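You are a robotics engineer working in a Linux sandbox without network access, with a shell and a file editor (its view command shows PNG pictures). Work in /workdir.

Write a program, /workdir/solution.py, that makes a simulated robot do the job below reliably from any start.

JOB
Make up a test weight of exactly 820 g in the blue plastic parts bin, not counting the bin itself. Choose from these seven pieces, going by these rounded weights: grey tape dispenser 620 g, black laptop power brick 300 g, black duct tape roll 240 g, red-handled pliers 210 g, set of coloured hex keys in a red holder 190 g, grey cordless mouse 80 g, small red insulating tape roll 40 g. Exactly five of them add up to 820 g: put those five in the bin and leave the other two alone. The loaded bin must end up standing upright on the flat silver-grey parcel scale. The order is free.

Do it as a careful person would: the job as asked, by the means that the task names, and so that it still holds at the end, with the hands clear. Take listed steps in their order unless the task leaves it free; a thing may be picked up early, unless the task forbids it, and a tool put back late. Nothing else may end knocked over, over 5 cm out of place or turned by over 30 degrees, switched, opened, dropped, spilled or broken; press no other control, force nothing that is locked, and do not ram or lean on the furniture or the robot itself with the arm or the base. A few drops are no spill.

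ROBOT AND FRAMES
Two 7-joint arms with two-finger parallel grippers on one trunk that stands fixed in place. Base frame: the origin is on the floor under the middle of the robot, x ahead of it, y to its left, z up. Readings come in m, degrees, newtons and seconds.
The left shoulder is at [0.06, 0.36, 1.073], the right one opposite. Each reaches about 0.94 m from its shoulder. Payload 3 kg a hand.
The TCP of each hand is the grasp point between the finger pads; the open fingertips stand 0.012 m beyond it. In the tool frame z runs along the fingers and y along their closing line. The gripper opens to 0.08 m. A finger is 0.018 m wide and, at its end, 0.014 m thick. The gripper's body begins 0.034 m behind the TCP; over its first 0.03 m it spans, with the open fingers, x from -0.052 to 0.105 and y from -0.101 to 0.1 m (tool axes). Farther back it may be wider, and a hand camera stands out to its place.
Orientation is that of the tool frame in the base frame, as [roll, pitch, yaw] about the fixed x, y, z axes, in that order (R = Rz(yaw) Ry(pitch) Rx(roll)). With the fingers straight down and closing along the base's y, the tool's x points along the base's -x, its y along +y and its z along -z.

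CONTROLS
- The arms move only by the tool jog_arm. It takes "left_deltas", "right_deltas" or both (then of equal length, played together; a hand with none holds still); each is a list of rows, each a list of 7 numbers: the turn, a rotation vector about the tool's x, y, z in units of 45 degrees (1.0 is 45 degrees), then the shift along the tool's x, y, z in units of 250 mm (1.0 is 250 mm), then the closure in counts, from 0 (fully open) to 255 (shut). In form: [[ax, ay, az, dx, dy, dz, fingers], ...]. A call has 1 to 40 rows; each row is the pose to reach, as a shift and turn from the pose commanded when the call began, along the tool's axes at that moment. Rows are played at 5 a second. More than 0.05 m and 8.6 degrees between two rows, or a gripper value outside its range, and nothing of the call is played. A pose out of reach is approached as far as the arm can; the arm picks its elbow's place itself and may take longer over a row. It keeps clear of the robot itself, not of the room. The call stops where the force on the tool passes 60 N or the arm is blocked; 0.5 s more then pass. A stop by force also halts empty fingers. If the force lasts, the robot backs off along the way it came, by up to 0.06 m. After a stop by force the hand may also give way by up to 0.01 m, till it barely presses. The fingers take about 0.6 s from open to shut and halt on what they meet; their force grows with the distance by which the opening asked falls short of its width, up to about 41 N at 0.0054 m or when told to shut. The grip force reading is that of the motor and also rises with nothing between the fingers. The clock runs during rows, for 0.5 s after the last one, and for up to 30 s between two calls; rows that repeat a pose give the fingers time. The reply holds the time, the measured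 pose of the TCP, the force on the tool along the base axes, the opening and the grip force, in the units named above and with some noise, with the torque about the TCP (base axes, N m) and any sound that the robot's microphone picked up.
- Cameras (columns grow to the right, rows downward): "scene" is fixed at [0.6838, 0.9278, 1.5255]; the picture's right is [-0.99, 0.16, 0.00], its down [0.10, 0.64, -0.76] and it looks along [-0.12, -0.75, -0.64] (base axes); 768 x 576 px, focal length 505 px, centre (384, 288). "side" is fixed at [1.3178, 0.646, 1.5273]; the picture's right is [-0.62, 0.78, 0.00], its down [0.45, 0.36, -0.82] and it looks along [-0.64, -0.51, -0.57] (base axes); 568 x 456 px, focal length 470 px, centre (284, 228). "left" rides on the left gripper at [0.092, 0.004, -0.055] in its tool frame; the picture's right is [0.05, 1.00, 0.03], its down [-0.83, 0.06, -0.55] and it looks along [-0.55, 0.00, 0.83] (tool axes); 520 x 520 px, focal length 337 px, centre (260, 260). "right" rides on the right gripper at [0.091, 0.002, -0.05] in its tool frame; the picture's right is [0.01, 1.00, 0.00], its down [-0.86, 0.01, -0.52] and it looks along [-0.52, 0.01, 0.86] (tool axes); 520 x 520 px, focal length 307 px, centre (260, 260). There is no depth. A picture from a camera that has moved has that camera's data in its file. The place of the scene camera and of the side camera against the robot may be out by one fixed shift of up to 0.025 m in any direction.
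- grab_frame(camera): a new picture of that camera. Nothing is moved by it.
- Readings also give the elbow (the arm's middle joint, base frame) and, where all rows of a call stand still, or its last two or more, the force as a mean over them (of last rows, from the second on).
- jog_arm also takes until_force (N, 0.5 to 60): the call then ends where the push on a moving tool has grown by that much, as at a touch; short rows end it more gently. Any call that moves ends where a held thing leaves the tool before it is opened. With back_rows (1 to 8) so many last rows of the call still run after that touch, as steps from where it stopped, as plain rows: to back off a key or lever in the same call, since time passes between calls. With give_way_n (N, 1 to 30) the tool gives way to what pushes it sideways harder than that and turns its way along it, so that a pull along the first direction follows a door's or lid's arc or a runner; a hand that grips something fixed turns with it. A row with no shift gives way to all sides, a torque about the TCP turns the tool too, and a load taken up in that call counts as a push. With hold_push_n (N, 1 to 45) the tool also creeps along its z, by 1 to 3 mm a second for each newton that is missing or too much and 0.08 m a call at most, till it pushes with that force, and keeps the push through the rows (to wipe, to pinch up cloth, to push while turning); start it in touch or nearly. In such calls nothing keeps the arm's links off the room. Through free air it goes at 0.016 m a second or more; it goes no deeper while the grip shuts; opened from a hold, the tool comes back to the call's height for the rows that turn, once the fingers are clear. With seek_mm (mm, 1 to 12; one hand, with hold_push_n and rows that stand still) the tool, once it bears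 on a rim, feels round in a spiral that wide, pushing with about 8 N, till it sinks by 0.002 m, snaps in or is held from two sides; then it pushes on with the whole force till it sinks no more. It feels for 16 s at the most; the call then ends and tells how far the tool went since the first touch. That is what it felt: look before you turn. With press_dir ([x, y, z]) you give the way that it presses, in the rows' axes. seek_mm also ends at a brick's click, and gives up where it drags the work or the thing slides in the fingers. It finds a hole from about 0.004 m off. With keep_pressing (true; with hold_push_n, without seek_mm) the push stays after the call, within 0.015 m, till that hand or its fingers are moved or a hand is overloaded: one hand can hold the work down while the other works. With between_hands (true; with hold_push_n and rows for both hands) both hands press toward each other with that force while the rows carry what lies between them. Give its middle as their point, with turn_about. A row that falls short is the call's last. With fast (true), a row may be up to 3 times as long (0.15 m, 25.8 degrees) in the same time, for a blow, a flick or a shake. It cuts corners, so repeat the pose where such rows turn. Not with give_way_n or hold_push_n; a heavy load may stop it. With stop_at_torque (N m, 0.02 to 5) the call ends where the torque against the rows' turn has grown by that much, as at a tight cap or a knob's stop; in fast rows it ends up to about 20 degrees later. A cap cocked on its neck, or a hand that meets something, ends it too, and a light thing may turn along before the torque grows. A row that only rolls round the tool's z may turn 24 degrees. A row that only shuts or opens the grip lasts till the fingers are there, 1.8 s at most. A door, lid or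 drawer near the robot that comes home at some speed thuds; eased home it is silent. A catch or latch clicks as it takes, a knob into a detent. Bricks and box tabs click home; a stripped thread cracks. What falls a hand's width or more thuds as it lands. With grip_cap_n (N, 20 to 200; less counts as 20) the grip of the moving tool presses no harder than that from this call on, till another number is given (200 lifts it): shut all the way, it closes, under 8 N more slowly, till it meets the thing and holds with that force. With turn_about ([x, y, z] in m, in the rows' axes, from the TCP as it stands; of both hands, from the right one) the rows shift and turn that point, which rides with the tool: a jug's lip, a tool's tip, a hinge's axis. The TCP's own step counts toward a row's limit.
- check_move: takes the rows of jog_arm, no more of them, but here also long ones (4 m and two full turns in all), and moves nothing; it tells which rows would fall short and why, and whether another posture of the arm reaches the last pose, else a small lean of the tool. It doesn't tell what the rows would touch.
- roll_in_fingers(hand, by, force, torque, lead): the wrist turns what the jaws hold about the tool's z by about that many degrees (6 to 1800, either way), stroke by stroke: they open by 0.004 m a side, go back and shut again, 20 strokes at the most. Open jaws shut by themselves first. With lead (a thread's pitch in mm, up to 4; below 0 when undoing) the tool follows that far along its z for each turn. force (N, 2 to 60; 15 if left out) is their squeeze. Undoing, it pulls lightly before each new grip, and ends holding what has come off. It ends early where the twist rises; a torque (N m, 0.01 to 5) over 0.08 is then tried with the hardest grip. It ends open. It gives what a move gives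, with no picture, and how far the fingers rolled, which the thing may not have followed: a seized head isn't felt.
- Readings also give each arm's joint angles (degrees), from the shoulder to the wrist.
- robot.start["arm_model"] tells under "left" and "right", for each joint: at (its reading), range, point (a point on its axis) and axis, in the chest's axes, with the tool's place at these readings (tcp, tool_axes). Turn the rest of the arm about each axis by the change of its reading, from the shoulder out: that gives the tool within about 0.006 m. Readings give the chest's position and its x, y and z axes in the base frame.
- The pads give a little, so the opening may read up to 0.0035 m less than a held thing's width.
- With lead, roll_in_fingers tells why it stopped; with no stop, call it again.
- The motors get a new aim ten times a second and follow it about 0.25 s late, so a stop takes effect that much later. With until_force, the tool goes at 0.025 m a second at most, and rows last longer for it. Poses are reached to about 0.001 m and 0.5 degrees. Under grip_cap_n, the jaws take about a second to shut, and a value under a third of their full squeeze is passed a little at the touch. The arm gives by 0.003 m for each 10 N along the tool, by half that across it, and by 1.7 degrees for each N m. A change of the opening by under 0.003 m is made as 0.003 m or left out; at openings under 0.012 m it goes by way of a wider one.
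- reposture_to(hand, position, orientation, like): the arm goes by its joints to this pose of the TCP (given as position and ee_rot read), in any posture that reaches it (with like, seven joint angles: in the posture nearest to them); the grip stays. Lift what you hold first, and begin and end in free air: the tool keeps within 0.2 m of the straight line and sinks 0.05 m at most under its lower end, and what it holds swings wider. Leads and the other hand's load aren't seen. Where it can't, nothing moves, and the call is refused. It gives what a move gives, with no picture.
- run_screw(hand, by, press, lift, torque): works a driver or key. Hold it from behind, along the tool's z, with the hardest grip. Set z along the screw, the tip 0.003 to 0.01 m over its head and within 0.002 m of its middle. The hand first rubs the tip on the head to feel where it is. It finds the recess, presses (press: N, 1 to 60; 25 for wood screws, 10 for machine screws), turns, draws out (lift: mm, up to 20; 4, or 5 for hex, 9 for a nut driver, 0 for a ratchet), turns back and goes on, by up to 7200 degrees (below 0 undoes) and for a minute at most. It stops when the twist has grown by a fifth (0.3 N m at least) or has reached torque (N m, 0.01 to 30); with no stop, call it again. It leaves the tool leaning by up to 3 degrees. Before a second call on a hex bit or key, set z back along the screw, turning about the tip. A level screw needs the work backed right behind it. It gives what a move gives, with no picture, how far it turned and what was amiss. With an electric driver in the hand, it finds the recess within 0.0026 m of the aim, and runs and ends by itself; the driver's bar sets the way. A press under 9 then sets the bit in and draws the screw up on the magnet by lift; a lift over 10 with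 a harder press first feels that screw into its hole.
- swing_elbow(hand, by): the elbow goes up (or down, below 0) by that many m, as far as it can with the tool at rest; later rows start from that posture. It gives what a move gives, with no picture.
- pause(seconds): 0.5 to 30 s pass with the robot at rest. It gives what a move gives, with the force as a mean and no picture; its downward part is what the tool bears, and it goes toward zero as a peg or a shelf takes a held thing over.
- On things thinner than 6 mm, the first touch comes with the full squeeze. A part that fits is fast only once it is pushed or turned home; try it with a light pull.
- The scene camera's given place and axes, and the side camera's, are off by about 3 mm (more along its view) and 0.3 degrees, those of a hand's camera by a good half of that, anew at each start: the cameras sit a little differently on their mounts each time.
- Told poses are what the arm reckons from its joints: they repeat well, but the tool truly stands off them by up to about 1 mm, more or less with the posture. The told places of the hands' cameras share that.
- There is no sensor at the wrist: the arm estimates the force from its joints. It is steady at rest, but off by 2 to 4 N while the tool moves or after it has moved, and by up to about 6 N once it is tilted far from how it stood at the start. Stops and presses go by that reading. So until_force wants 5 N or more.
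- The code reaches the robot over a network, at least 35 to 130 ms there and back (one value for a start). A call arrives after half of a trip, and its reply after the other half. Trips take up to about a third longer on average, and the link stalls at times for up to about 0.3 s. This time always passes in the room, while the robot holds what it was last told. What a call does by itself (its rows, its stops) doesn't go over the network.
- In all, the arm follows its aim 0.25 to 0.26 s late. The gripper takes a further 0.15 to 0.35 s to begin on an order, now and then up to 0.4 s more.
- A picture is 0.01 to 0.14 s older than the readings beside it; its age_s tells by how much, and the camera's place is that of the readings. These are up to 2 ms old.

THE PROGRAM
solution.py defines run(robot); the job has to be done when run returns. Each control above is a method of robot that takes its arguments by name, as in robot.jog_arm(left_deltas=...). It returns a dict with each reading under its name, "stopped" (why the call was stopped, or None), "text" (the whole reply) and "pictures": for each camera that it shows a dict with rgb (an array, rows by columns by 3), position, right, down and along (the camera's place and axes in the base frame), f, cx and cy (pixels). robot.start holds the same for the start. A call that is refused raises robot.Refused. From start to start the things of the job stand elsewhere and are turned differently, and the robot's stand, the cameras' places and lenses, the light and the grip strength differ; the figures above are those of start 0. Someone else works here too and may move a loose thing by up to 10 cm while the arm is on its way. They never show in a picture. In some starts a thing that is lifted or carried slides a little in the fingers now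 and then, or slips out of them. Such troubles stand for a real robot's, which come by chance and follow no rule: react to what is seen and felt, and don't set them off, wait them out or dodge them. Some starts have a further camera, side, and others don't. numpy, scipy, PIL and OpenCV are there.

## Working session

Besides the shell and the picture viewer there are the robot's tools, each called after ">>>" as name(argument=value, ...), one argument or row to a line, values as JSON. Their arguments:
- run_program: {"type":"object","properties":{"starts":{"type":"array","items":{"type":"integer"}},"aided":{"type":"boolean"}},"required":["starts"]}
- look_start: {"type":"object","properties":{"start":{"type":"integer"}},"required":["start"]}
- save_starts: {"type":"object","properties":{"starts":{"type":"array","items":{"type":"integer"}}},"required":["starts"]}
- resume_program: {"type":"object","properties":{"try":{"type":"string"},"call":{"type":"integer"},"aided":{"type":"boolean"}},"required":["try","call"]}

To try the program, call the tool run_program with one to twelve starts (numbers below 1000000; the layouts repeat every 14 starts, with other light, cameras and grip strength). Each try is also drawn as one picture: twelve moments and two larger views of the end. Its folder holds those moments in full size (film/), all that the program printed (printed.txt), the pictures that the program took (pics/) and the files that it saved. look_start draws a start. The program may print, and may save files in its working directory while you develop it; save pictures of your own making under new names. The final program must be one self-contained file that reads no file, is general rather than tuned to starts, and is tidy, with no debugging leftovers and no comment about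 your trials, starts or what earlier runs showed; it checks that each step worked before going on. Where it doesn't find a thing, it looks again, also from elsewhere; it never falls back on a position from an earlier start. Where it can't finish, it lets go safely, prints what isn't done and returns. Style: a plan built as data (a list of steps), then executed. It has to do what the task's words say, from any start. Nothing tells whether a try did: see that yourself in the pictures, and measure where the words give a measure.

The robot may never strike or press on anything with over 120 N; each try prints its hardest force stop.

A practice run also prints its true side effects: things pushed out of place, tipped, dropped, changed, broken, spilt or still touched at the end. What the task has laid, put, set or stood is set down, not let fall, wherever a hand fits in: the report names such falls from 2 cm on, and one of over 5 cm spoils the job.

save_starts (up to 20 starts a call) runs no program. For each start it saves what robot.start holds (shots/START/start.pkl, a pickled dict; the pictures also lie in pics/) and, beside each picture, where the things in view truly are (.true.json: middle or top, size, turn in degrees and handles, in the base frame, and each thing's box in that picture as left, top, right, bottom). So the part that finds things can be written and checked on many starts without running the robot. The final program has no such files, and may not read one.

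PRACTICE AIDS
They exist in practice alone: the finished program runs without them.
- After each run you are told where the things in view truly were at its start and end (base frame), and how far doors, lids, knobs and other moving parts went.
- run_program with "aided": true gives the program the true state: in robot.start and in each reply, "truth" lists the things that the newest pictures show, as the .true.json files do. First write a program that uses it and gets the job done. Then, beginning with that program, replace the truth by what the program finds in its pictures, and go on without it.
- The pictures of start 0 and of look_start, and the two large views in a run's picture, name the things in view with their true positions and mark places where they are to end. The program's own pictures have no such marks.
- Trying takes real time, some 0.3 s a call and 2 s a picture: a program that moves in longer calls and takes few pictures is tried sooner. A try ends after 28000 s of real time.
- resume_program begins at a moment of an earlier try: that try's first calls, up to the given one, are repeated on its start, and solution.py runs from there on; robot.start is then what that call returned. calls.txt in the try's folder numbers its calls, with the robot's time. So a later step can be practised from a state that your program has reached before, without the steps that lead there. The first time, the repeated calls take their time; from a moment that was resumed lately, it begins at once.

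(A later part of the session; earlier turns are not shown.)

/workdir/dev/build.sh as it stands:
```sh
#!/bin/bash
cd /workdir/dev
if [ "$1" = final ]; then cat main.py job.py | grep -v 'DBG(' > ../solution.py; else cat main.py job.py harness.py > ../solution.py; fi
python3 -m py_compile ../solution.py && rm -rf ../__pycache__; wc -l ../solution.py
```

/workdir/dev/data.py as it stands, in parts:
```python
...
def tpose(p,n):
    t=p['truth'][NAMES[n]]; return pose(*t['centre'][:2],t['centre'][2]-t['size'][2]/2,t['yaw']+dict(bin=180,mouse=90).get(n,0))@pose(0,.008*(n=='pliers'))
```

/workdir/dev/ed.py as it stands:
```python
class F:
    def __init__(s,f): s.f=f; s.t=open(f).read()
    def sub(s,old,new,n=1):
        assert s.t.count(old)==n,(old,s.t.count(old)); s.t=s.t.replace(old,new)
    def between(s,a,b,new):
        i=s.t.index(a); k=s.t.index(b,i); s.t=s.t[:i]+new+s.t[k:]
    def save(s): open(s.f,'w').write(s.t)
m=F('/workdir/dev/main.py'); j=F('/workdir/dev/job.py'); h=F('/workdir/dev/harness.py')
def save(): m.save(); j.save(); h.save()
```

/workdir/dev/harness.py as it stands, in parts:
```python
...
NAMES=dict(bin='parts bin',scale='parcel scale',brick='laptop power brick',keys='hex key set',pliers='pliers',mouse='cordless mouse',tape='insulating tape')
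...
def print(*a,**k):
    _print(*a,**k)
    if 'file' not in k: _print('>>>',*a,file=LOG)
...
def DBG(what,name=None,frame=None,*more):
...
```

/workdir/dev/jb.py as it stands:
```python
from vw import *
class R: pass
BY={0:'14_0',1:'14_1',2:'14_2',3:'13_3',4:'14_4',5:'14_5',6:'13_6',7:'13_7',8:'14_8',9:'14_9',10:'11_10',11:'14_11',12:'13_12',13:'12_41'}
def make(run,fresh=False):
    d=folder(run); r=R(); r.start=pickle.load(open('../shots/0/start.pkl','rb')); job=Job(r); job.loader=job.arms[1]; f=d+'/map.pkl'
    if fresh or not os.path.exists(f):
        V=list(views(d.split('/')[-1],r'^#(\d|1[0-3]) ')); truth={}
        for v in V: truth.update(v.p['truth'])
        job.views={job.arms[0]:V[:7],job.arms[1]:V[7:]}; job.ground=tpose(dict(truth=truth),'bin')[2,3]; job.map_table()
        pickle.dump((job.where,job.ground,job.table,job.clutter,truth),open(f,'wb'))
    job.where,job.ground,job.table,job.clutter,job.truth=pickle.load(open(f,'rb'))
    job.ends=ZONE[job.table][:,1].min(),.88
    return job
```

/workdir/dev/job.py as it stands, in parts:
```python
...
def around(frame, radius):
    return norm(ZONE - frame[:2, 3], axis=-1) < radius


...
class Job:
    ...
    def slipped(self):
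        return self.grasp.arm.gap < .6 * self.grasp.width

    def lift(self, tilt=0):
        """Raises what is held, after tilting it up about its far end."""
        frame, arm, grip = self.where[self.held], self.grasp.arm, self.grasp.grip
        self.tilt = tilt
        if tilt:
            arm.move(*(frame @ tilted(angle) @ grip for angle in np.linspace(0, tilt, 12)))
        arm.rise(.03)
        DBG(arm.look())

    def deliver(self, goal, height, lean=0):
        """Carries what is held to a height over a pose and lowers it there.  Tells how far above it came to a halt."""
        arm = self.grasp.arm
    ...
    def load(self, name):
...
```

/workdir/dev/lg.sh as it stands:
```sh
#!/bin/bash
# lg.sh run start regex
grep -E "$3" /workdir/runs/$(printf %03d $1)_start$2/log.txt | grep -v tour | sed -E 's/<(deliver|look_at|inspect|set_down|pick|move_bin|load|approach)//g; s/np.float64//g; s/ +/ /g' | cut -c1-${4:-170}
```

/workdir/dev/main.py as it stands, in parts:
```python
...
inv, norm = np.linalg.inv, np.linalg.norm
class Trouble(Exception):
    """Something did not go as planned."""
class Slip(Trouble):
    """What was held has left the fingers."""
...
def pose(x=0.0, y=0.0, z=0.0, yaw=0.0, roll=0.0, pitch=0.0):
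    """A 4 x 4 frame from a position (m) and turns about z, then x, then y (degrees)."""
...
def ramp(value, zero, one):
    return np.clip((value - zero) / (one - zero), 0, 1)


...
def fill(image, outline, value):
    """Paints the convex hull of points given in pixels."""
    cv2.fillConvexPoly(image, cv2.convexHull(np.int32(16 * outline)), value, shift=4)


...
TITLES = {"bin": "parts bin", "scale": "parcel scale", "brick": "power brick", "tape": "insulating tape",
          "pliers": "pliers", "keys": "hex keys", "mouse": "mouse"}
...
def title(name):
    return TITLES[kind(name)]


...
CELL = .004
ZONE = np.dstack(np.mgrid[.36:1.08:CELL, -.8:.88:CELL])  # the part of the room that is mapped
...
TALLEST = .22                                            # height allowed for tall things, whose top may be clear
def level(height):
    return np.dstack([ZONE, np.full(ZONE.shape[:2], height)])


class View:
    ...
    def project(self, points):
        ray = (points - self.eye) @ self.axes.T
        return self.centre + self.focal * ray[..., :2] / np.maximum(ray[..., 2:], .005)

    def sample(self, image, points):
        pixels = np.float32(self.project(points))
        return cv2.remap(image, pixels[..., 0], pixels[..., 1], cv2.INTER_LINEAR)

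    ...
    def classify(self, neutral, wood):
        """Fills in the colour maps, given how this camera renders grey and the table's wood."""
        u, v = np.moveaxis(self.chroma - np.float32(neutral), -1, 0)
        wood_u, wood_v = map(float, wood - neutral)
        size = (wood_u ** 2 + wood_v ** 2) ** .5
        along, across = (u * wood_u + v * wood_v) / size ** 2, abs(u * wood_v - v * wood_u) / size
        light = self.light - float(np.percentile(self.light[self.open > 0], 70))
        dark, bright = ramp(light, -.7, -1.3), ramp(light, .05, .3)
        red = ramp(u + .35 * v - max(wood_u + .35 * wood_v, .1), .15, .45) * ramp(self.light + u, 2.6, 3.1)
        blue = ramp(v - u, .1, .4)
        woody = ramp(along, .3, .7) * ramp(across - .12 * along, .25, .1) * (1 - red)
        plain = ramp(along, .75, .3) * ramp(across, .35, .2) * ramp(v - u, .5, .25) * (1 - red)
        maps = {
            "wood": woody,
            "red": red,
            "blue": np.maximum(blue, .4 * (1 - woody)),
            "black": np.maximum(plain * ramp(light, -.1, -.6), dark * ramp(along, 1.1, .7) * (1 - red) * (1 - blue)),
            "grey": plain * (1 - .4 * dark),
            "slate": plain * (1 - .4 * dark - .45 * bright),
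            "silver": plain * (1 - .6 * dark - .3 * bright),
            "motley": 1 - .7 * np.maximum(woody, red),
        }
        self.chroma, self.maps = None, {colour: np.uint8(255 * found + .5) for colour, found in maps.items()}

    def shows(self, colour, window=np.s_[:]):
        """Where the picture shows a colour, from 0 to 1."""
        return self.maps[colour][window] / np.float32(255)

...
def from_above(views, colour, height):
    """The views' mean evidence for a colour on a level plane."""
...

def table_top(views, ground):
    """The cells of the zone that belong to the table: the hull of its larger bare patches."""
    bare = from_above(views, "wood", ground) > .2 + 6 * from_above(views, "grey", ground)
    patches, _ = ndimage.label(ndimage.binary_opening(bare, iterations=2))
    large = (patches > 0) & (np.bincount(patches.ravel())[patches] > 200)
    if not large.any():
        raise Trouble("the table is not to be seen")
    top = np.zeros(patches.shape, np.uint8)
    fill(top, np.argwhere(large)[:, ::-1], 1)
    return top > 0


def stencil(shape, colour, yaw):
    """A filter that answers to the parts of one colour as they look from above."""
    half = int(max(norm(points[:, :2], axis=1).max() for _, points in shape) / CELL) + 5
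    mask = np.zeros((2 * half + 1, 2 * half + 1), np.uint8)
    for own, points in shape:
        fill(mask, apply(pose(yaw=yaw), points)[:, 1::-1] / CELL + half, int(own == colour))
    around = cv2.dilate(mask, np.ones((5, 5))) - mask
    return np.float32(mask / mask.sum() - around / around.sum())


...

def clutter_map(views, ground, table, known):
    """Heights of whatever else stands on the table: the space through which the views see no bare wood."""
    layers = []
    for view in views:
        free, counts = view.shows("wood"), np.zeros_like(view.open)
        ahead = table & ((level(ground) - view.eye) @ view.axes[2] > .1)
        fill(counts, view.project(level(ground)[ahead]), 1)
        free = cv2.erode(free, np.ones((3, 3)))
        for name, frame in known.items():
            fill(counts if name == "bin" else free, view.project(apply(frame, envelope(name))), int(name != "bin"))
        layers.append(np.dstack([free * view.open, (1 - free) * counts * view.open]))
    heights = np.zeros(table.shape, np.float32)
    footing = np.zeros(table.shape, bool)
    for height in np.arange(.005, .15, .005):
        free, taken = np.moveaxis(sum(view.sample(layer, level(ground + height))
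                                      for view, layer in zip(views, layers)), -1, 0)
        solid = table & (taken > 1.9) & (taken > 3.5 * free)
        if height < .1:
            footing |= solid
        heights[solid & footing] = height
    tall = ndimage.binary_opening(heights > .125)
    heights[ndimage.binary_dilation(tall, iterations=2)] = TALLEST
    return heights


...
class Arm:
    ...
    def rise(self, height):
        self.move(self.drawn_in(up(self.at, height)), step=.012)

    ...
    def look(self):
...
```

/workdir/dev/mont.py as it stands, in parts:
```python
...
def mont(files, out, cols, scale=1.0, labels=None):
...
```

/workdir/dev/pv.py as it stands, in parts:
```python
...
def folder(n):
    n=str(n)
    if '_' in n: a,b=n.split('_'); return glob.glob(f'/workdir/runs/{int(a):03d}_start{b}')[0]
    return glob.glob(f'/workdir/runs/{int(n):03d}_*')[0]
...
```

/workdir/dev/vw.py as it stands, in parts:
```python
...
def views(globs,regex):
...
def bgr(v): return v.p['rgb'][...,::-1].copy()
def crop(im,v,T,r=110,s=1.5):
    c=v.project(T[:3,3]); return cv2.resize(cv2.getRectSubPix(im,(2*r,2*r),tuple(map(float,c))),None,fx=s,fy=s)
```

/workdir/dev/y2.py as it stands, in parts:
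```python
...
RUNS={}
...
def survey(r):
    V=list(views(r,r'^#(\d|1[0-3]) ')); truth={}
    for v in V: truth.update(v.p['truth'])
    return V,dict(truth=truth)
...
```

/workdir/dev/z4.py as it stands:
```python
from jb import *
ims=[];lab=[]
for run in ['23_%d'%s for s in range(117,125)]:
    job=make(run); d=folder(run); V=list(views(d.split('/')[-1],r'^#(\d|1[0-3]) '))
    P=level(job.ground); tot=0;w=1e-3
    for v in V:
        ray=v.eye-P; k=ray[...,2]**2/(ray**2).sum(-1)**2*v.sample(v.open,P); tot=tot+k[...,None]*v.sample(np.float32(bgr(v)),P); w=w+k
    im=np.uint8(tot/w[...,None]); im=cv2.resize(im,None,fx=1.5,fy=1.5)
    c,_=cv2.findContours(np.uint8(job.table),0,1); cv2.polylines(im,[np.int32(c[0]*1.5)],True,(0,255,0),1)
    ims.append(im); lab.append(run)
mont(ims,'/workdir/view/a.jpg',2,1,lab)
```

```bash
cd /workdir/dev && python3 - <<'E'
from ed import *
m.sub('''            "wood": woody,
''','''            "wood": woody,
            "warmth": ramp(along - across / size, 0, 1),
''')
m.between('def table_top(','def stencil(','''def behind_edge(views, ground):
    """The cells behind the table's front edge, which is sharp from above even where the floor is of wood too."""
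    step = np.gradient(from_above(views, "warmth", ground), axis=0)
    x, y = np.moveaxis(ZONE, -1, 0)
    along = np.arange(-.48, .72, CELL)

    def sharpness(line):
        cells = (np.c_[np.polyval(line, along), along] - ZONE[0, 0]) / CELL
        return np.median(ndimage.map_coordinates(step, cells.T, order=1))
    return x > np.polyval(max(itertools.product(np.arange(-.25, .25, .005), np.arange(.38, .7, .002)), key=sharpness), y)


def table_top(views, ground):
    """The cells of the zone that belong to the table: the hull of its larger bare patches."""
    bare = from_above(views, "wood", ground) > .2 + 6 * from_above(views, "grey", ground)
    patches, _ = ndimage.label(ndimage.binary_opening(bare & behind_edge(views, ground), iterations=2))
    large = (patches > 0) & (np.bincount(patches.ravel())[patches] > 200)
    if not large.any():
        raise Trouble("the table is not to be seen")
    top = np.zeros(patches.shape, np.uint8)
    fill(top, np.argwhere(large)[:, ::-1], 1)
    return top > 0


''')
save()
E
sed -i "s/job=make(run)/job=make(run,True)/; s/\['23_%d'%s for s in range(117,125)\]/['23_124','22_103','22_106','22_113','21_110','21_100']/" z4.py; ls ../runs | tail -32 | tr '\n' ' '; ./lg.sh 23 121 "##|>>>|pic.*(deliver|lift|pick)" 190 | grep -v "survey [bstpkm][icaleo][napyu]" | sed -n 1,70p
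```

```text
019_start104 019_start105 019_start106 019_start107 019_start108 019_start109 019_start110 019_start111 020_start108 021_start102 021_start103 021_start105 021_start106 021_start107 021_start108 021_start109 022_start101 022_start102 022_start103 022_start106 022_start112 022_start113 022_start114 022_start116 023_start117 023_start118 023_start119 023_start120 023_start121 023_start122 023_start123 023_start124  ## survey brick at [0.728 0.466 0.774] 13 err [-1.6 0.1 2.5] 1 1.321
 ## survey pliers at [0.782 0.339 0.774] -113 err [-0.6 2.2 2.5] 0 1.355
 ## survey brick at [0.73 0.466 0.772] 11 err [ 0.2 -0.4 0.9] -1 1.367
 ## survey pliers at [0.783 0.338 0.772] -114 err [0.2 1.5 0.9] -1 1.516
 ## inspect scale at [ 0.731 -0.445 0.772] 102 err [-1.9 -0.4 -0.1] -0 2.041
 ## inspect bin at [ 0.698 -0.162 0.772] 11 err [-1.7 0.4 0.4] 0 2.308
 ## grasp bin 0.041 right [0.073 0. 0.097] [90. 0. 0.] 0.05 (array([ 0.717, -0.448]), 12)
 ## hover bin at [ 0.697 -0.157 0.772] 12 err [-2.7 5.5 0.4] 1 0.005 1.846 1.942
 51 pic#17 r pick bin true in tool [-1.0, 72.7, -36.7] yaw -90 tilt 0 at [0.699, -0.162, 0.834] -169.0
 53 pic#18 r lift bin true in tool [0.0, 72.0, -37.5] yaw -90 tilt 2 at [0.7, -0.161, 0.862] -169.0
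 56 pic#19 r deliver bin true in tool [-1.0, 71.2, -37.6] yaw -90 tilt 2 at [0.72, -0.449, 0.888] -168.0
 ## survey brick at [0.73 0.465 0.772] 11 err [-0. -0.8 0.9] -1 1.395
 ## survey pliers at [0.783 0.338 0.772] -113 err [0.2 1.5 0.9] -0 1.503
 ## inspect bin at [ 0.719 -0.448 0.79 ] 11 err [1.1 0.1 0.4] 0 1.919
 ## inspect brick at [0.729 0.466 0.772] 12 err [-1.2 -0.1 0.9] -0 1.929
 ## grasp brick 0.308 left [0. 0. 0.015] [-0. 0. 0.] 0.068 (array([ 0.68 , -0.064]), -120)
 ## hover brick at [0.667 0.487 0.772] 11 err [-0.2 -0.1 0.9] -1 0.066 -0.105 1.852
 ## inspect brick at [0.667 0.487 0.772] 12 err [-0.4 -0.3 0.9] -0 1.826
 ## inspect brick at [0.667 0.487 0.772] 12 err [-0. 0.3 0.9] -0 1.911
 ## inspect brick at [0.666 0.487 0.772] 12 err [-0.6 0.4 0.9] -0 1.929
 ## grasp brick 0.881 left [0.035 0. 0.018] [-12. 0. 28.] 0.073 (array([ 0.68 , -0.064]), -120)
 ## hover brick at [0.667 0.488 0.772] 11 err [-0.2 1.1 0.9] -1 0.001 1.87 1.934
121 pic#41 l pick brick true in tool [-26.9, -6.9, -20.8] yaw 12 tilt 0 at [0.667, 0.487, 0.785] 12.0
123 pic#42 l lift brick true in tool [-26.9, -6.7, -20.5] yaw 12 tilt 0 at [0.667, 0.488, 0.815] 12.0
128 pic#43 l deliver brick true in tool [-26.4, -6.7, -20.1] yaw 11 tilt 1 at [0.68, -0.065, 0.823] -121.0
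 ## inspect brick at [ 0.679 -0.064 0.772] -121 err [0.1 0.9 0.9] -0 1.956
 ## grasp brick 0.0 right [ 0.033 -0. 0.024] [180. 0. 25.] 0.068 None
 ## hover brick at [ 0.679 -0.064 0.772] -121 err [0.4 1.1 0.9] -0 0.0 2.012 2.033
144 pic#46 r pick brick true in tool [34.4, -0.1, 4.1] yaw 180 tilt 0 at [0.679, -0.065, 0.785] -122.0
146 pic#47 r lift<put_in brick true in tool [34.6, -0.4, 4.0] yaw 180 tilt 0 at [0.679, -0.065, 0.815] -122.0
>>> Trying to put the power brick in the bin: it slipped out of the fingers.
 ## survey brick at [ 0.689 -0.163 0.772] -138 err [-1.2 0.1 0.9] 1 1.54
 ## survey pliers at [0.782 0.337 0.772] -113 err [-0.2 0.6 0.9] -0 1.481
 ## inspect bin at [ 0.72 -0.448 0.79 ] 11 err [1.6 0.1 0.4] 0 1.901
 ## inspect brick at [ 0.69 -0.162 0.772] -139 err [-0.1 0.8 0.9] 0 1.985
 ## grasp brick 0.0 right [ 0.033 -0. 0.024] [180. 0. 25.] 0.068 None
 ## hover brick at [ 0.69 -0.162 0.772] -139 err [0.2 0.8 0.9] 0 0.0 2.033 2.053
195 pic#65 r pick brick true in tool [34.9, 0.5, 4.2] yaw -180 tilt 0 at [0.69, -0.162, 0.785] -139.0
>>> Trying to put the power brick in the bin: the right arm stopped short (stopped in row 4 (right hand): the force on the tool passed its limit at 60 N (the readings are from after the stop
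 ## survey brick at [ 0.702 -0.174 0.772] -129 err [-1.2 0.8 0.9] 0 1.549
 ## survey pliers at [0.783 0.339 0.772] -113 err [0.4 2.5 0.9] -0 1.517
 ## inspect bin at [ 0.719 -0.448 0.79 ] 11 err [1.4 0.1 0.4] 0 1.918
 ## inspect brick at [ 0.702 -0.174 0.772] -129 err [-1.2 1.4 0.9] -0 2.015
 ## grasp brick 0.0 right [ 0.033 -0. 0.024] [180. 0. 25.] 0.068 None
 ## hover brick at [ 0.703 -0.174 0.772] -129 err [-0.5 1.4 0.9] -0 0.001 1.973 2.04
243 pic#83 r pick brick true in tool [34.2, -0.8, 3.5] yaw 179 tilt 0 at [0.702, -0.174, 0.785] -130.0
245 pic#84 r lift<put_in brick true in tool [33.7, -0.2, 3.6] yaw 179 tilt 0 at [0.701, -0.174, 0.815] -130.0
248 pic#85 r deliver<put_in brick true in tool [34.1, -0.6, 4.2] yaw 179 tilt 0 at [0.72, -0.454, 0.969] -170.0
 ## short brick -0.0
 ## inspect bin at [ 0.721 -0.447 0.79 ] 11 err [0.5 0.5 0.4] 0 1.844
 ## loaded brick at [ 0.722 -0.453 0.798] 11 err [ 1.7 -0.3 4.9] -179 in bin [-1. -5. 18.] tilt 0 1.024
 ## inspect keys at [0.818 0.1 0.772] 162 err [-0.8 1. -0.1] 0 1.696
 ## grasp keys 0.38 left [0. 0. 0.017] [180. 0. -14.] 0.052 (array([ 0.68 , -0.096]), 90)
 ## hover keys at [0.816 0.101 0.772] 162 err [-3. 1.7 -0.1] 0 0.002 1.715 1.653
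263 pic#89 l pick keys true in tool [0.8, -0.2, -3.4] yaw 180 tilt 0 at [0.819, 0.099, 0.786] 162.0
265 pic#90 l lift keys true in tool [0.3, -0.1, -3.7] yaw 180 tilt 0 at [0.819, 0.1, 0.816] 162.0
268 pic#91 l deliver keys true in tool [0.5, 0.1, -3.1] yaw -180 tilt 0 at [0.68, -0.097, 0.824] 90.0
 ## inspect keys at [ 0.679 -0.095 0.772] 90 err [-1.1 1.5 -0.1] 0 1.853
 ## grasp keys 0.0 right [-0.027 0. 0.024] [-0. 0. 25.] 0.052 None
 ## hover keys at [ 0.679 -0.094 0.772] 90 err [-0.9 2.5 -0.1] -0 0.001 1.832 1.853
282 pic#94 r pick keys true in tool [27.9, -0.2, 2.0] yaw -1 tilt 0 at [0.679, -0.096, 0.786] 89.0
284 pic#95 r lift<put_in keys true in tool [27.5, -0.2, 2.3] yaw -1 tilt 0 at [0.679, -0.096, 0.816] 89.0
287 pic#96 r deliver<put_in keys true in tool [27.4, 0.0, 1.3] yaw -3 tilt 11 at [0.703, -0.39, 0.968] 11.0
 ## short keys 0.003
 ## inspect bin at [ 0.721 -0.447 0.79 ] 11 err [0.5 0.5 0.4] 0 1.728
 ## loaded keys at [ 0.704 -0.388 0.802] 11 err [0.8 4.4 7.9] 2 in bin [-6. 58. 19.] tilt 0 1.109
 ## inspect mouse at [0.655 0.148 0.772] 43 err [ 0.1 -0. -0.1] 180 1.627
 ## grasp mouse 0.078 right [ 0.008 -0. 0.018] [180. 0. 22.] 0.073 None
 ## hover mouse at [0.655 0.149 0.772] 44 err [ 0.3 0.9 -0.1] -179 0.002 1.518 1.517
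305 pic#100 r pick mouse true in tool [7.4, -0.0, 3.0] yaw 0 tilt 0 at [0.655, 0.148, 0.79] 133.0
```

```bash
cd /workdir/dev && sed -i "s/'21_110','21_100'/'19_110','19_100'/" z4.py; ls -d ../runs/*start100; grep -E "^(18[5-9]|19[0-9]|20[0-3]) " ../runs/023_start121/log.txt | cut -c1-230; echo; grep -B22 -A25 "did not come down" ../runs/023_start121/log.txt | grep -v tour | cut -c1-200
```

```text
../runs/019_start100
185   pic#61 r tour<survey  
186 t425 r travel<look_at<inspect bin [737.9, -445.6, 1065.6] F [2.1, -0.3, 0.2] gap 0.0795 0.0 E357 J [7, 38, -20, 63, 7, 94, -23]  
187   pic#62 r look_at<inspect<check_bin bin true in tool [35.6, 1.6, -211.6] yaw -0 tilt 0 at [0.718, -0.448, 0.852] -169.0
188 t427 r travel<look_at<inspect brick [737.9, -445.6, 1066.0] F [2.1, -0.2, 0.3] gap 0.0795 0.0 E357 J [7, 38, -20, 63, 7, 94, -23] swing_elbow  ('right hand out of reach, approached as far as the arm can', 'row 1')
189 t431 r travel<look_at<inspect brick [705.0, -149.5, 948.6] F [0.0, -0.5, 0.7] gap 0.0795 0.1 E249 J [29, 39, -13, 78, 2, 77, -24]  
190   pic#63 r look_at<inspect<approach brick true in tool [22.6, 0.0, -163.3] yaw 180 tilt 0 at [0.69, -0.163, 0.785] -139.0
191 t434 r travel<approach<load brick [665.3, -183.9, 856.4] F [0.6, -0.3, 0.9] gap 0.0683 0.1 E243 J [29, 44, -12, 85, -1, 76, -23]  
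192   pic#64 r approach<load brick true in tool [59.7, -0.8, -50.8] yaw 180 tilt 0 at [0.69, -0.163, 0.785] -139.0
193 t438 r pick<load brick [665.1, -184.1, 795.8] F [0.6, -1.4, 0.3] gap 0.0683 0.0 E238 J [28, 49, -12, 84, -1, 70, -22]  
194 t439 r pick<load brick [665.0, -184.2, 796.0] F [1.4, -1.3, 0.0] gap 0.0521 29.1 E238 J [28, 49, -12, 84, -1, 70, -22]  
195   pic#65 r pick<load brick true in tool [34.9, 0.5, 4.2] yaw -180 tilt 0 at [0.69, -0.162, 0.785] -139.0
196 t441 r lift<put_in<load brick [665.5, -184.0, 813.9] F [0.8, -1.7, 2.2] gap 0.0515 0.1 E238 J [28, 48, -12, 84, -1, 72, -22]  STOP stopped in row 4 (right hand): the force
197 t443 r recover brick [665.3, -184.0, 814.0] F [1.6, -1.6, 0.1] gap 0.0 21.7 E238 J [28, 48, -12, 84, -1, 72, -22]  
198 t444 r let_go<recover brick [665.3, -184.0, 814.0] F [1.5, -1.3, -0.2] gap 0.0119 0.0 E238 J [28, 48, -12, 84, -1, 72, -22]  
199 t446 r let_go<recover brick [665.2, -184.4, 858.8] F [0.9, 0.1, 0.0] gap 0.0119 0.1 E245 J [28, 43, -12, 85, -2, 76, -22]  
200 t452 r travel<travel<tour  [429.4, -429.1, 1150.3] F [1.5, -1.3, 2.0] gap 0.0119 0.0 E426 J [17, -36, -22, 139, -13, 76, 2]  
201 t456 l travel<tour<survey  [519.5, 119.7, 1200.0] F [-0.7, -1.9, 0.3] gap 0.0799 0.0 E325 J [2, -6, 24, 104, 4, 85, 25]  
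202   pic#66 l tour<survey  
203 t456 l travel<tour<survey  [519.4, 120.0, 1200.1] F [-0.5, -1.8, 0.3] gap 0.0799 0.0 E325 J [2, -6, 24, 104, 4, 85, 25] swing_elbow  ('left hand out of reach, approached as far as the arm can', 'row 1')

341 t744 l travel<look_at<inspect pliers [768.8, 326.6, 936.6] F [0.4, -2.3, 0.7] gap 0.0479 0.0 E358 J [-1, 36, 5, 86, -4, 58, 47]  
342 t745 l look_at<inspect<approach pliers [768.7, 326.7, 936.6] F [0.5, -2.4, 0.7] gap 0.0799 0.1 E358 J [-1, 36, 5, 86, -4, 58, 47]  
343   pic#110 l look_at<inspect<approach pliers true in tool [13.1, 5.5, -157.6] yaw -156 tilt 1 at [0.775, 0.34, 0.779] -113.0
  ## inspect pliers at [0.784 0.34  0.772] -112 err [1.4 3.4 0.9] 1 1.761
  ## grasp pliers  1.149 left [0.045 0.    0.017] [156.   0. -22.] 0.049 (array([ 0.68 , -0.096]), 90)
344 t748 l travel<approach<load pliers [766.9, 298.6, 849.8] F [-1.8, -1.5, 0.9] gap 0.0488 0.1 E317 J [10, 39, -5, 99, -28, 30, 74]  
345   pic#111 l approach<load pliers true in tool [5.7, 24.4, -78.5] yaw -157 tilt 1 at [0.775, 0.34, 0.779] -113.0
  ## hover pliers at [0.784 0.341 0.772] -111 err [2.1 4.  0.9] 2 0.002 1.418 1.45
346 t752 l pick<load pliers [766.4, 298.3, 790.9] F [-1.1, -1.8, 3.5] gap 0.0488 0.3 E312 J [12, 46, -6, 97, -29, 26, 76]  
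347 t758 l pick<load pliers [766.7, 297.4, 794.5] F [-0.6, -1.8, 9.2] gap 0.0238 29.2 E310 J [12, 46, -7, 97, -30, 26, 77]  
348   pic#112 l pick<load pliers true in tool [32.0, 18.2, -26.7] yaw -166 tilt 10 at [0.783, 0.338, 0.782] -122.0
349 t759 l lift<load pliers [766.0, 298.8, 819.3] F [-0.3, -2.2, 0.7] gap 0.0 20.2 E313 J [12, 43, -6, 98, -29, 28, 76]  
350 t761 l lift<load pliers [766.1, 298.8, 819.3] F [-0.2, -2.0, 0.6] gap 0.0 20.1 E313 J [12, 43, -6, 98, -29, 28, 76]  
351 t762 l lift<load pliers [766.4, 297.3, 824.3] F [-1.5, -2.3, -0.1] gap 0.0 20.1 E312 J [12, 42, -6, 99, -29, 28, 75]  
352   pic#113 l lift<load pliers true in tool [23.2, 25.2, -56.2] yaw -174 tilt 7 at [0.78, 0.345, 0.781] -130.0
353 t769 l travel<deliver<set_down pliers [680.2, -50.7, 1064.5] F [0.9, -1.9, 1.2] gap 0.0 20.2 E295 J [3, 42, 40, 69, -4, 72, -80]  
354 t778 l travel<deliver<set_down pliers [680.3, -51.4, 871.8] F [-0.1, -2.3, 1.6] gap 0.0 20.1 E292 J [4, 54, 35, 79, -7, 52, -83]  
355 t781 l travel<deliver<set_down pliers [679.8, -50.6, 828.7] F [-0.3, -1.7, 1.8] gap 0.0 19.8 E288 J [5, 58, 34, 78, -8, 49, -84]  
356   pic#114 l deliver<set_down<load pliers true in tool [-390.9, -68.9, 106.3] yaw -16 tilt 7 at [0.78, 0.345, 0.781] -130.0
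357 t783 l deliver<set_down<load pliers [680.2, -51.3, 793.8] F [-0.7, -2.3, 0.3] gap 0.0 20.1 E283 J [6, 62, 33, 76, -9, 47, -85]  
358 t785 l set_down<load pliers [680.0, -50.9, 786.5] F [0.4, -2.1, 0.9] gap 0.0 19.8 E282 J [6, 62, 33, 76, -9, 47, -85]  STOP stopped in row 8 (left hand): the force 
359 t787 l set_down<load pliers [679.7, -51.7, 786.4] F [-0.7, -3.1, 1.2] gap 0.0 19.9 E282 J [6, 62, 33, 76, -9, 47, -85]  STOP stopped in row 5 (left hand): the force 
>>> Trying to put the pliers in the bin: the pliers did not come down freely.
360 t788 l recover pliers [679.7, -51.7, 786.4] F [-0.6, -3.3, 1.1] gap 0.0 20.4 E282 J [6, 62, 33, 76, -9, 47, -85]  
361 t789 l let_go<recover pliers [679.7, -51.7, 786.4] F [-1.1, -2.7, 1.3] gap 0.0119 0.0 E282 J [6, 62, 33, 76, -9, 47, -85]  
362 t791 l let_go<recover pliers [680.2, -51.6, 830.9] F [-0.2, -2.6, -1.3] gap 0.0119 0.1 E286 J [5, 58, 34, 78, -8, 50, -84]  
```

```bash
cd /workdir/dev && python3 - <<'E'
from ed import *
j.sub('''        arm.rise(.03)
        DBG(arm.look())
''','''        arm.rise(.03)
        DBG(arm.look())
        if self.slipped():
            raise Slip(f"the {title(self.held)} did not come up with the hand")
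''')
save()
E
./build.sh; time python3 z4.py; ./lg.sh 23 121 "grasp pliers|loaded pliers"
```

```text
1396 ../solution.py
 ## grasp pliers 1.149 left [0.045 0. 0.017] [156. 0. -22.] 0.049 (array([ 0.68 , -0.096]), 90)
 ## grasp pliers 0.696 left [0.045 0. 0.015] [-0. 0. 0.] 0.039 (array([0.68, 0. ]), -60)
 ## grasp pliers 0.001 right [-0.066 0. 0.016] [180. 0. 30.] 0.07 None
 ## loaded pliers at [ 0.723 -0.46 0.794] -79 err [ -7.1 18.4 -38.1] 1 in bin [ -3. -33. 50.] tilt 31 1.637
real	2m3.620s
user	2m3.133s
sys	0m0.370s
```

View /workdir/view/a.jpg

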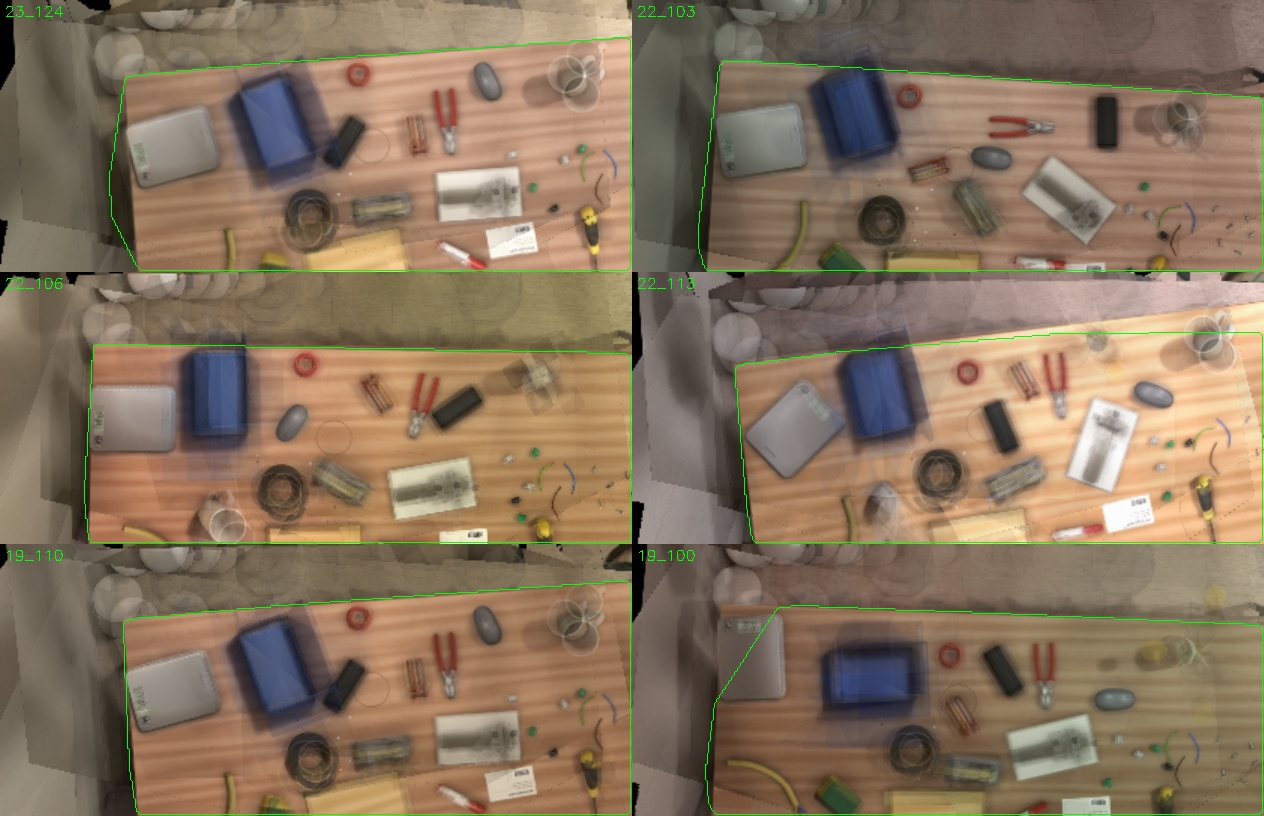

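```bash
cd /workdir/dev && cat > z8.py <<'E'
from jb import *
ims=[];lab=[]
for run in sys.argv[1].split(','):
    job=make(run); d=folder(run); V=list(views(d.split('/')[-1],r'^#(\d|1[0-3]) '))
    P=level(job.ground); tot=0;w=1e-3
    for v in V:
        ray=v.eye-P; k=ray[...,2]**2/(ray**2).sum(-1)**2*v.sample(v.open,P); tot=tot+k[...,None]*v.sample(np.float32(bgr(v)),P); w=w+k
    t2=np.maximum.accumulate(job.table[::-1])[::-1]&behind_edge(V,job.ground)
    for T in (job.table,t2):
        H=clutter_map(V,job.ground,T,job.where); im=np.uint8(tot/w[...,None]); col=cv2.applyColorMap(np.uint8(H/.22*255),cv2.COLORMAP_JET); im[H>0]=(.3*im+.7*col)[H>0]
        im=cv2.resize(im,None,fx=1.5,fy=1.5); c,_=cv2.findContours(np.uint8(T),0,1); cv2.polylines(im,[np.int32(c[0]*1.5)],True,(0,255,0),1)
        ims.append(im); lab.append(run)
mont(ims,'/workdir/view/a.jpg',2,1,lab)
E
python3 z8.py 22_113,23_124,19_100,23_121
```

```text
(no output)
```

View /workdir/view/a.jpg

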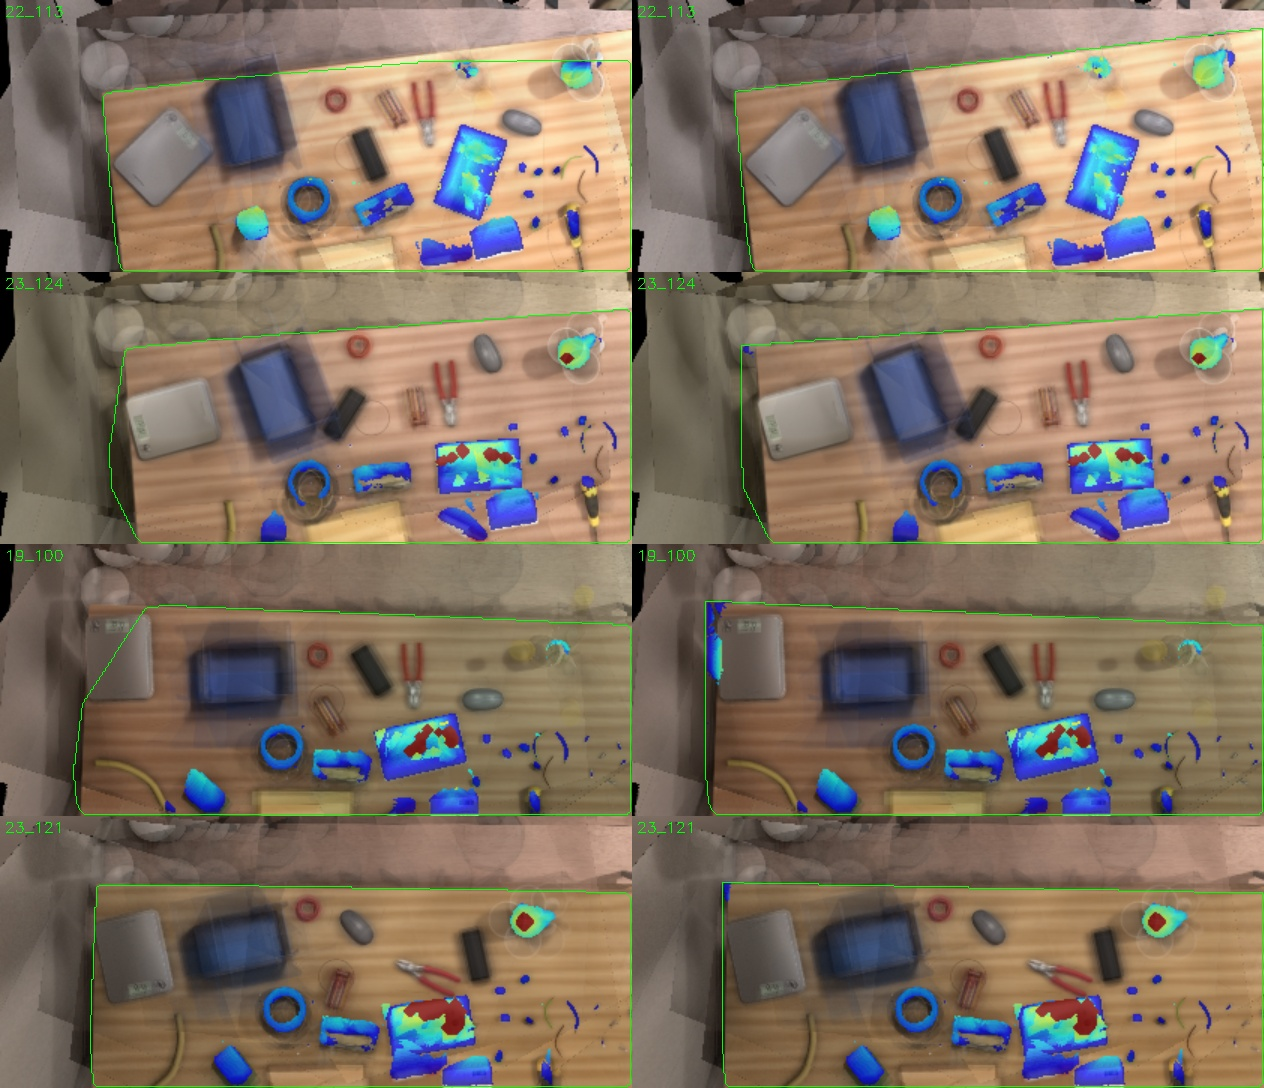

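```bash
cd /workdir/dev && cat > z9.py <<'E'
from y2 import *
for s,r in sorted(RUNS.items())[int(sys.argv[1])::2]:
    V,t=survey(r); g=tpose(t,'bin')[2,3]; top=pickle.load(open(f'/workdir/cache/top{s}.pkl','rb'))[1]
    H=clutter_map(V,g,top,{n:tpose(t,n) for n in TITLES}); o=[]
    P=np.array([tpose(t,n)[:2,3] for n in TITLES])
    for n,q in t['truth'].items():
        h=q['centre'][2]+q['size'][2]/2-g; d=norm(P-q['centre'][:2],axis=1).min()
        if n not in NAMES.values() and h>.07 and 'breaker' not in n and n!='lid' and d<.25:
            c=H[around(pose(*q['centre']),max(q['size'][:2])/2)]; o.append('%s h%.0f map%.0f cover%.1f d%.0f'%(n,100*h,100*c.max(),(c>0).mean(),100*d))
    print(s,*o,sep=' | ',flush=True)
E
(python3 z9.py 0 > /tmp/o0 & python3 z9.py 1 > /tmp/o1; wait); cat /tmp/o0 /tmp/o1 | sort -n
```

```text
Traceback (most recent call last):
  File "/workdir/dev/z9.py", line 7, in <module>
    h=q['centre'][2]+q['size'][2]/2-g; d=norm(P-q['centre'][:2],axis=1).min()
                     ~^^^^^^^^
KeyError: 'size'
Traceback (most recent call last):
  File "/workdir/dev/z9.py", line 7, in <module>
    h=q['centre'][2]+q['size'][2]/2-g; d=norm(P-q['centre'][:2],axis=1).min()
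                     ~^^^^^^^^
KeyError: 'size'
```

```bash
cd /workdir/dev && sed -i "s/^        h=q/        if 'size' not in q: continue\n        h=q/" z9.py; (python3 z9.py 0 > /tmp/o0 & python3 z9.py 1 > /tmp/o1; wait); cat /tmp/o0 /tmp/o1 | sort -n
```

```text
0 | tape dispenser h7 map13 cover0.6 d12
1 | water bottle h21 map22 cover1.0 d16 | mug h9 map22 cover0.7 d22 | tape dispenser h7 map8 cover0.5 d14
2 | water bottle h21 map22 cover1.0 d23 | tape dispenser h7 map11 cover0.5 d14
3 | water bottle h21 map22 cover1.0 d21 | pen pot h10 map10 cover1.0 d22 | tape dispenser h7 map22 cover0.8 d11
4 | tape dispenser h7 map11 cover0.6 d10
5 | mug h9 map22 cover0.7 d21 | tape dispenser h7 map7 cover0.4 d13
6 | mug h9 map22 cover0.7 d15 | tape dispenser h7 map8 cover0.5 d19 | light bulb box h12 map22 cover1.0 d25
7 | tape dispenser h7 map14 cover0.4 d14
8 | light bulb box h12 map14 cover1.0 d23 | tape dispenser h7 map10 cover0.5 d20
9 | mug h9 map22 cover0.7 d18 | tape dispenser h7 map12 cover0.4 d12
10 | pen pot h10 map6 cover1.0 d22 | tape dispenser h7 map8 cover0.3 d15 | mug h9 map22 cover0.7 d21
11 | pen pot h10 map11 cover1.0 d20 | water bottle h21 map22 cover0.9 d19 | tape dispenser h7 map22 cover0.6 d13
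12 | mug h9 map22 cover0.7 d24 | tape dispenser h7 map14 cover0.6 d20
13 | tape dispenser h7 map10 cover0.5 d14
41 | tape dispenser h7 map8 cover0.4 d14
100 | water bottle h21 map10 cover0.2 d23 | tape dispenser h7 map10 cover0.4 d14
101 | water bottle h21 map22 cover0.7 d21 | pen pot h10 map8 cover1.0 d22 | tape dispenser h7 map10 cover0.5 d11
102 | tape dispenser h7 map8 cover0.4 d10
103 | mug h9 map22 cover0.7 d21 | tape dispenser h7 map7 cover0.4 d13
104 | mug h9 map22 cover0.7 d15 | tape dispenser h7 map8 cover0.3 d19 | light bulb box h12 map22 cover1.0 d25
105 | tape dispenser h7 map14 cover0.4 d14
106 | light bulb box h12 map12 cover1.0 d23 | tape dispenser h7 map8 cover0.4 d20
107 | mug h9 map22 cover0.7 d18 | tape dispenser h7 map10 cover0.5 d12
108 | pen pot h10 map8 cover1.0 d22 | tape dispenser h7 map9 cover0.5 d15 | mug h9 map22 cover0.8 d21
109 | pen pot h10 map11 cover1.0 d20 | water bottle h21 map22 cover0.8 d19 | tape dispenser h7 map14 cover0.3 d13
110 | mug h9 map12 cover0.7 d24 | tape dispenser h7 map8 cover0.4 d20
111 | tape dispenser h7 map22 cover0.5 d14
112 | tape dispenser h7 map8 cover0.4 d12
113 | water bottle h21 map13 cover0.4 d16 | mug h9 map12 cover0.5 d22 | tape dispenser h7 map8 cover0.4 d14
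114 | water bottle h21 map22 cover0.9 d23 | tape dispenser h7 map10 cover0.5 d14
116 | tape dispenser h7 map10 cover0.5 d10
117 | mug h9 map22 cover0.7 d21 | tape dispenser h7 map7 cover0.4 d13
118 | mug h9 map22 cover0.7 d15 | tape dispenser h7 map9 cover0.4 d19 | light bulb box h12 map22 cover1.0 d25
119 | tape dispenser h7 map14 cover0.5 d14
120 | light bulb box h12 map12 cover1.0 d23 | tape dispenser h7 map8 cover0.4 d20
121 | mug h9 map22 cover0.7 d18 | tape dispenser h7 map10 cover0.4 d12
122 | mug h9 map22 cover0.8 d21 | pen pot h10 map12 cover1.0 d22 | tape dispenser h7 map10 cover0.4 d15
123 | pen pot h10 map11 cover1.0 d20 | water bottle h21 map22 cover0.6 d19 | tape dispenser h7 map14 cover0.6 d13
124 | mug h9 map22 cover0.6 d24 | tape dispenser h7 map8 cover0.4 d20
```

```bash
cd /workdir/dev && cat > a1.py <<'E'
from y2 import *
ims=[];lab=[]
for s in (100,113,123,1):
    V,t=survey(RUNS[s]); q=t['truth']['water bottle']; T=pose(*q['centre']); print(q['size'],t['truth'].get('lid',{}).get('size'))
    for v in V[:7]:
        c=v.project(T[:3,3])
        a=crop(bgr(v),v,T,90,1); b=crop(cv2.cvtColor(np.uint8(v.maps['wood']*v.open),8),v,T,90,1); ims.append(np.vstack([a,b[::2]])); lab.append(s)
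mont(ims,'/workdir/view/a.jpg',7,1,lab)
E
python3 a1.py
```

```text
[0.064, 0.064, 0.213] [0.032, 0.032, 0.013]
[0.064, 0.064, 0.213] [0.032, 0.032, 0.013]
[0.064, 0.064, 0.213] [0.032, 0.032, 0.013]
[0.064, 0.064, 0.213] [0.032, 0.032, 0.013]
```

View /workdir/view/a.jpg

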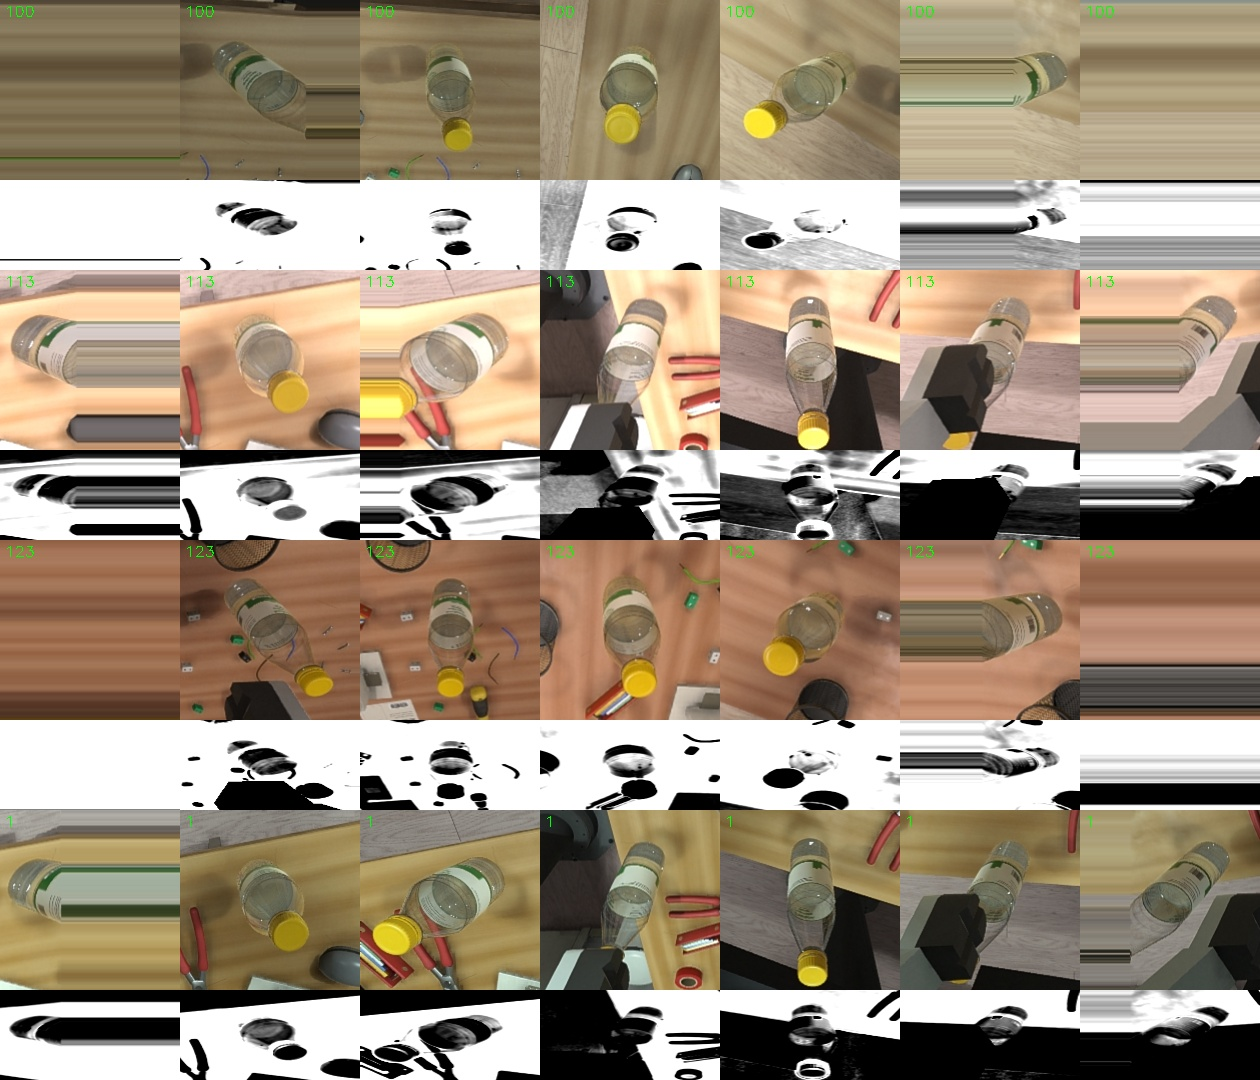

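```bash
cd /workdir/dev && python3 - <<'E'
from ed import *
m.sub('''            "red": red,
''','''            "red": red,
            "yellow": ramp(wood_v - v, .25, .5) * ramp(u, .7, .5),
''')
save()
E
cat > a2.py <<'E'
from y2 import *
for s,r in sorted(RUNS.items())[int(sys.argv[1])::2]:
    V,t=survey(r); g=tpose(t,'bin')[2,3]; top=pickle.load(open(f'/workdir/cache/top{s}.pkl','rb'))[1]
    L=[(2*v.shows('yellow')-1)*v.open for v in V]; hs=np.arange(.15,.27,.01)
    S=np.array([cv2.blur(sum(v.sample(l,level(g+h)) for v,l in zip(V,L)),(5,5)) for h in hs]); M=S.max(0); o=''
    if 'water bottle' in t['truth']:
        near=around(pose(*t['truth']['water bottle']['centre']),.04); i=np.unravel_index((M*near).argmax(),M.shape)
        o='bottle %.1f h %.2f off %.0f'%(M[i],hs[S[:,i[0],i[1]].argmax()],1000*norm(ZONE[i]-t['truth']['water bottle']['centre'][:2])); M[near]=0
    i=np.unravel_index(M.argmax(),M.shape); print(s,'other %.1f'%M[i],ZONE[i],o,flush=True)
E
(python3 a2.py 0 > /tmp/o0 & python3 a2.py 1 > /tmp/o1; wait); cat /tmp/o0 /tmp/o1 | sort -n | awk '$3>1.2 || /bottle/'
```

```text
0 other 1.4 [ 1.008 -0.16 ] bottle 2.7 h 0.20 off 8
1 other 0.9 [0.36  0.696] bottle 3.8 h 0.20 off 1
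2 other 0.0 [0.936 0.424] bottle 3.0 h 0.21 off 3
3 other 0.0 [0.78  0.816] bottle 0.8 h 0.20 off 4
11 other 0.3 [1.08  0.032] bottle 3.7 h 0.21 off 6
13 other 1.0 [ 0.996 -0.3  ] bottle 3.0 h 0.20 off 2
41 other 1.0 [0.7  0.88] bottle 4.0 h 0.21 off 2
100 other 1.0 [0.668 0.864] bottle 3.0 h 0.20 off 3
101 other 0.8 [0.74 0.88] bottle 5.0 h 0.20 off 3
109 other 0.3 [0.612 0.88 ] bottle 4.0 h 0.21 off 0
111 other 0.0 [ 0.412 -0.48 ] bottle 3.3 h 0.20 off 7
112 other 1.6 [ 1.008 -0.16 ] bottle 2.8 h 0.21 off 12
113 other 1.0 [0.36  0.696] bottle 3.1 h 0.20 off 1
114 other 0.1 [0.892 0.872] bottle 3.4 h 0.20 off 4
123 other 0.7 [0.7  0.88] bottle 4.0 h 0.21 off 4
```

```bash
cd /workdir/dev && python3 - <<'E'
from ed import *
m.sub('''def clutter_map(views''','''def bottles(views, ground):
    """The cells under clear bottles, which give themselves away by a bright cap high over the table."""
    votes = [(2 * view.shows("yellow") - 1) * view.open for view in views]
    caps = np.max([cv2.blur(sum(view.sample(vote, level(ground + height)) for view, vote in zip(views, votes)), (5, 5))
                   for height in np.arange(.15, .27, .01)], axis=0)
    return cv2.dilate(caps, cv2.getStructuringElement(cv2.MORPH_ELLIPSE, (13, 13))) > 2


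def clutter_map(views''')
m.sub('''    heights[ndimage.binary_dilation(tall, iterations=2)] = TALLEST''','''    heights[ndimage.binary_dilation(tall, iterations=2) | bottles(views, ground)] = TALLEST''')
save()
E
./build.sh
```

```text
1405 ../solution.py
```

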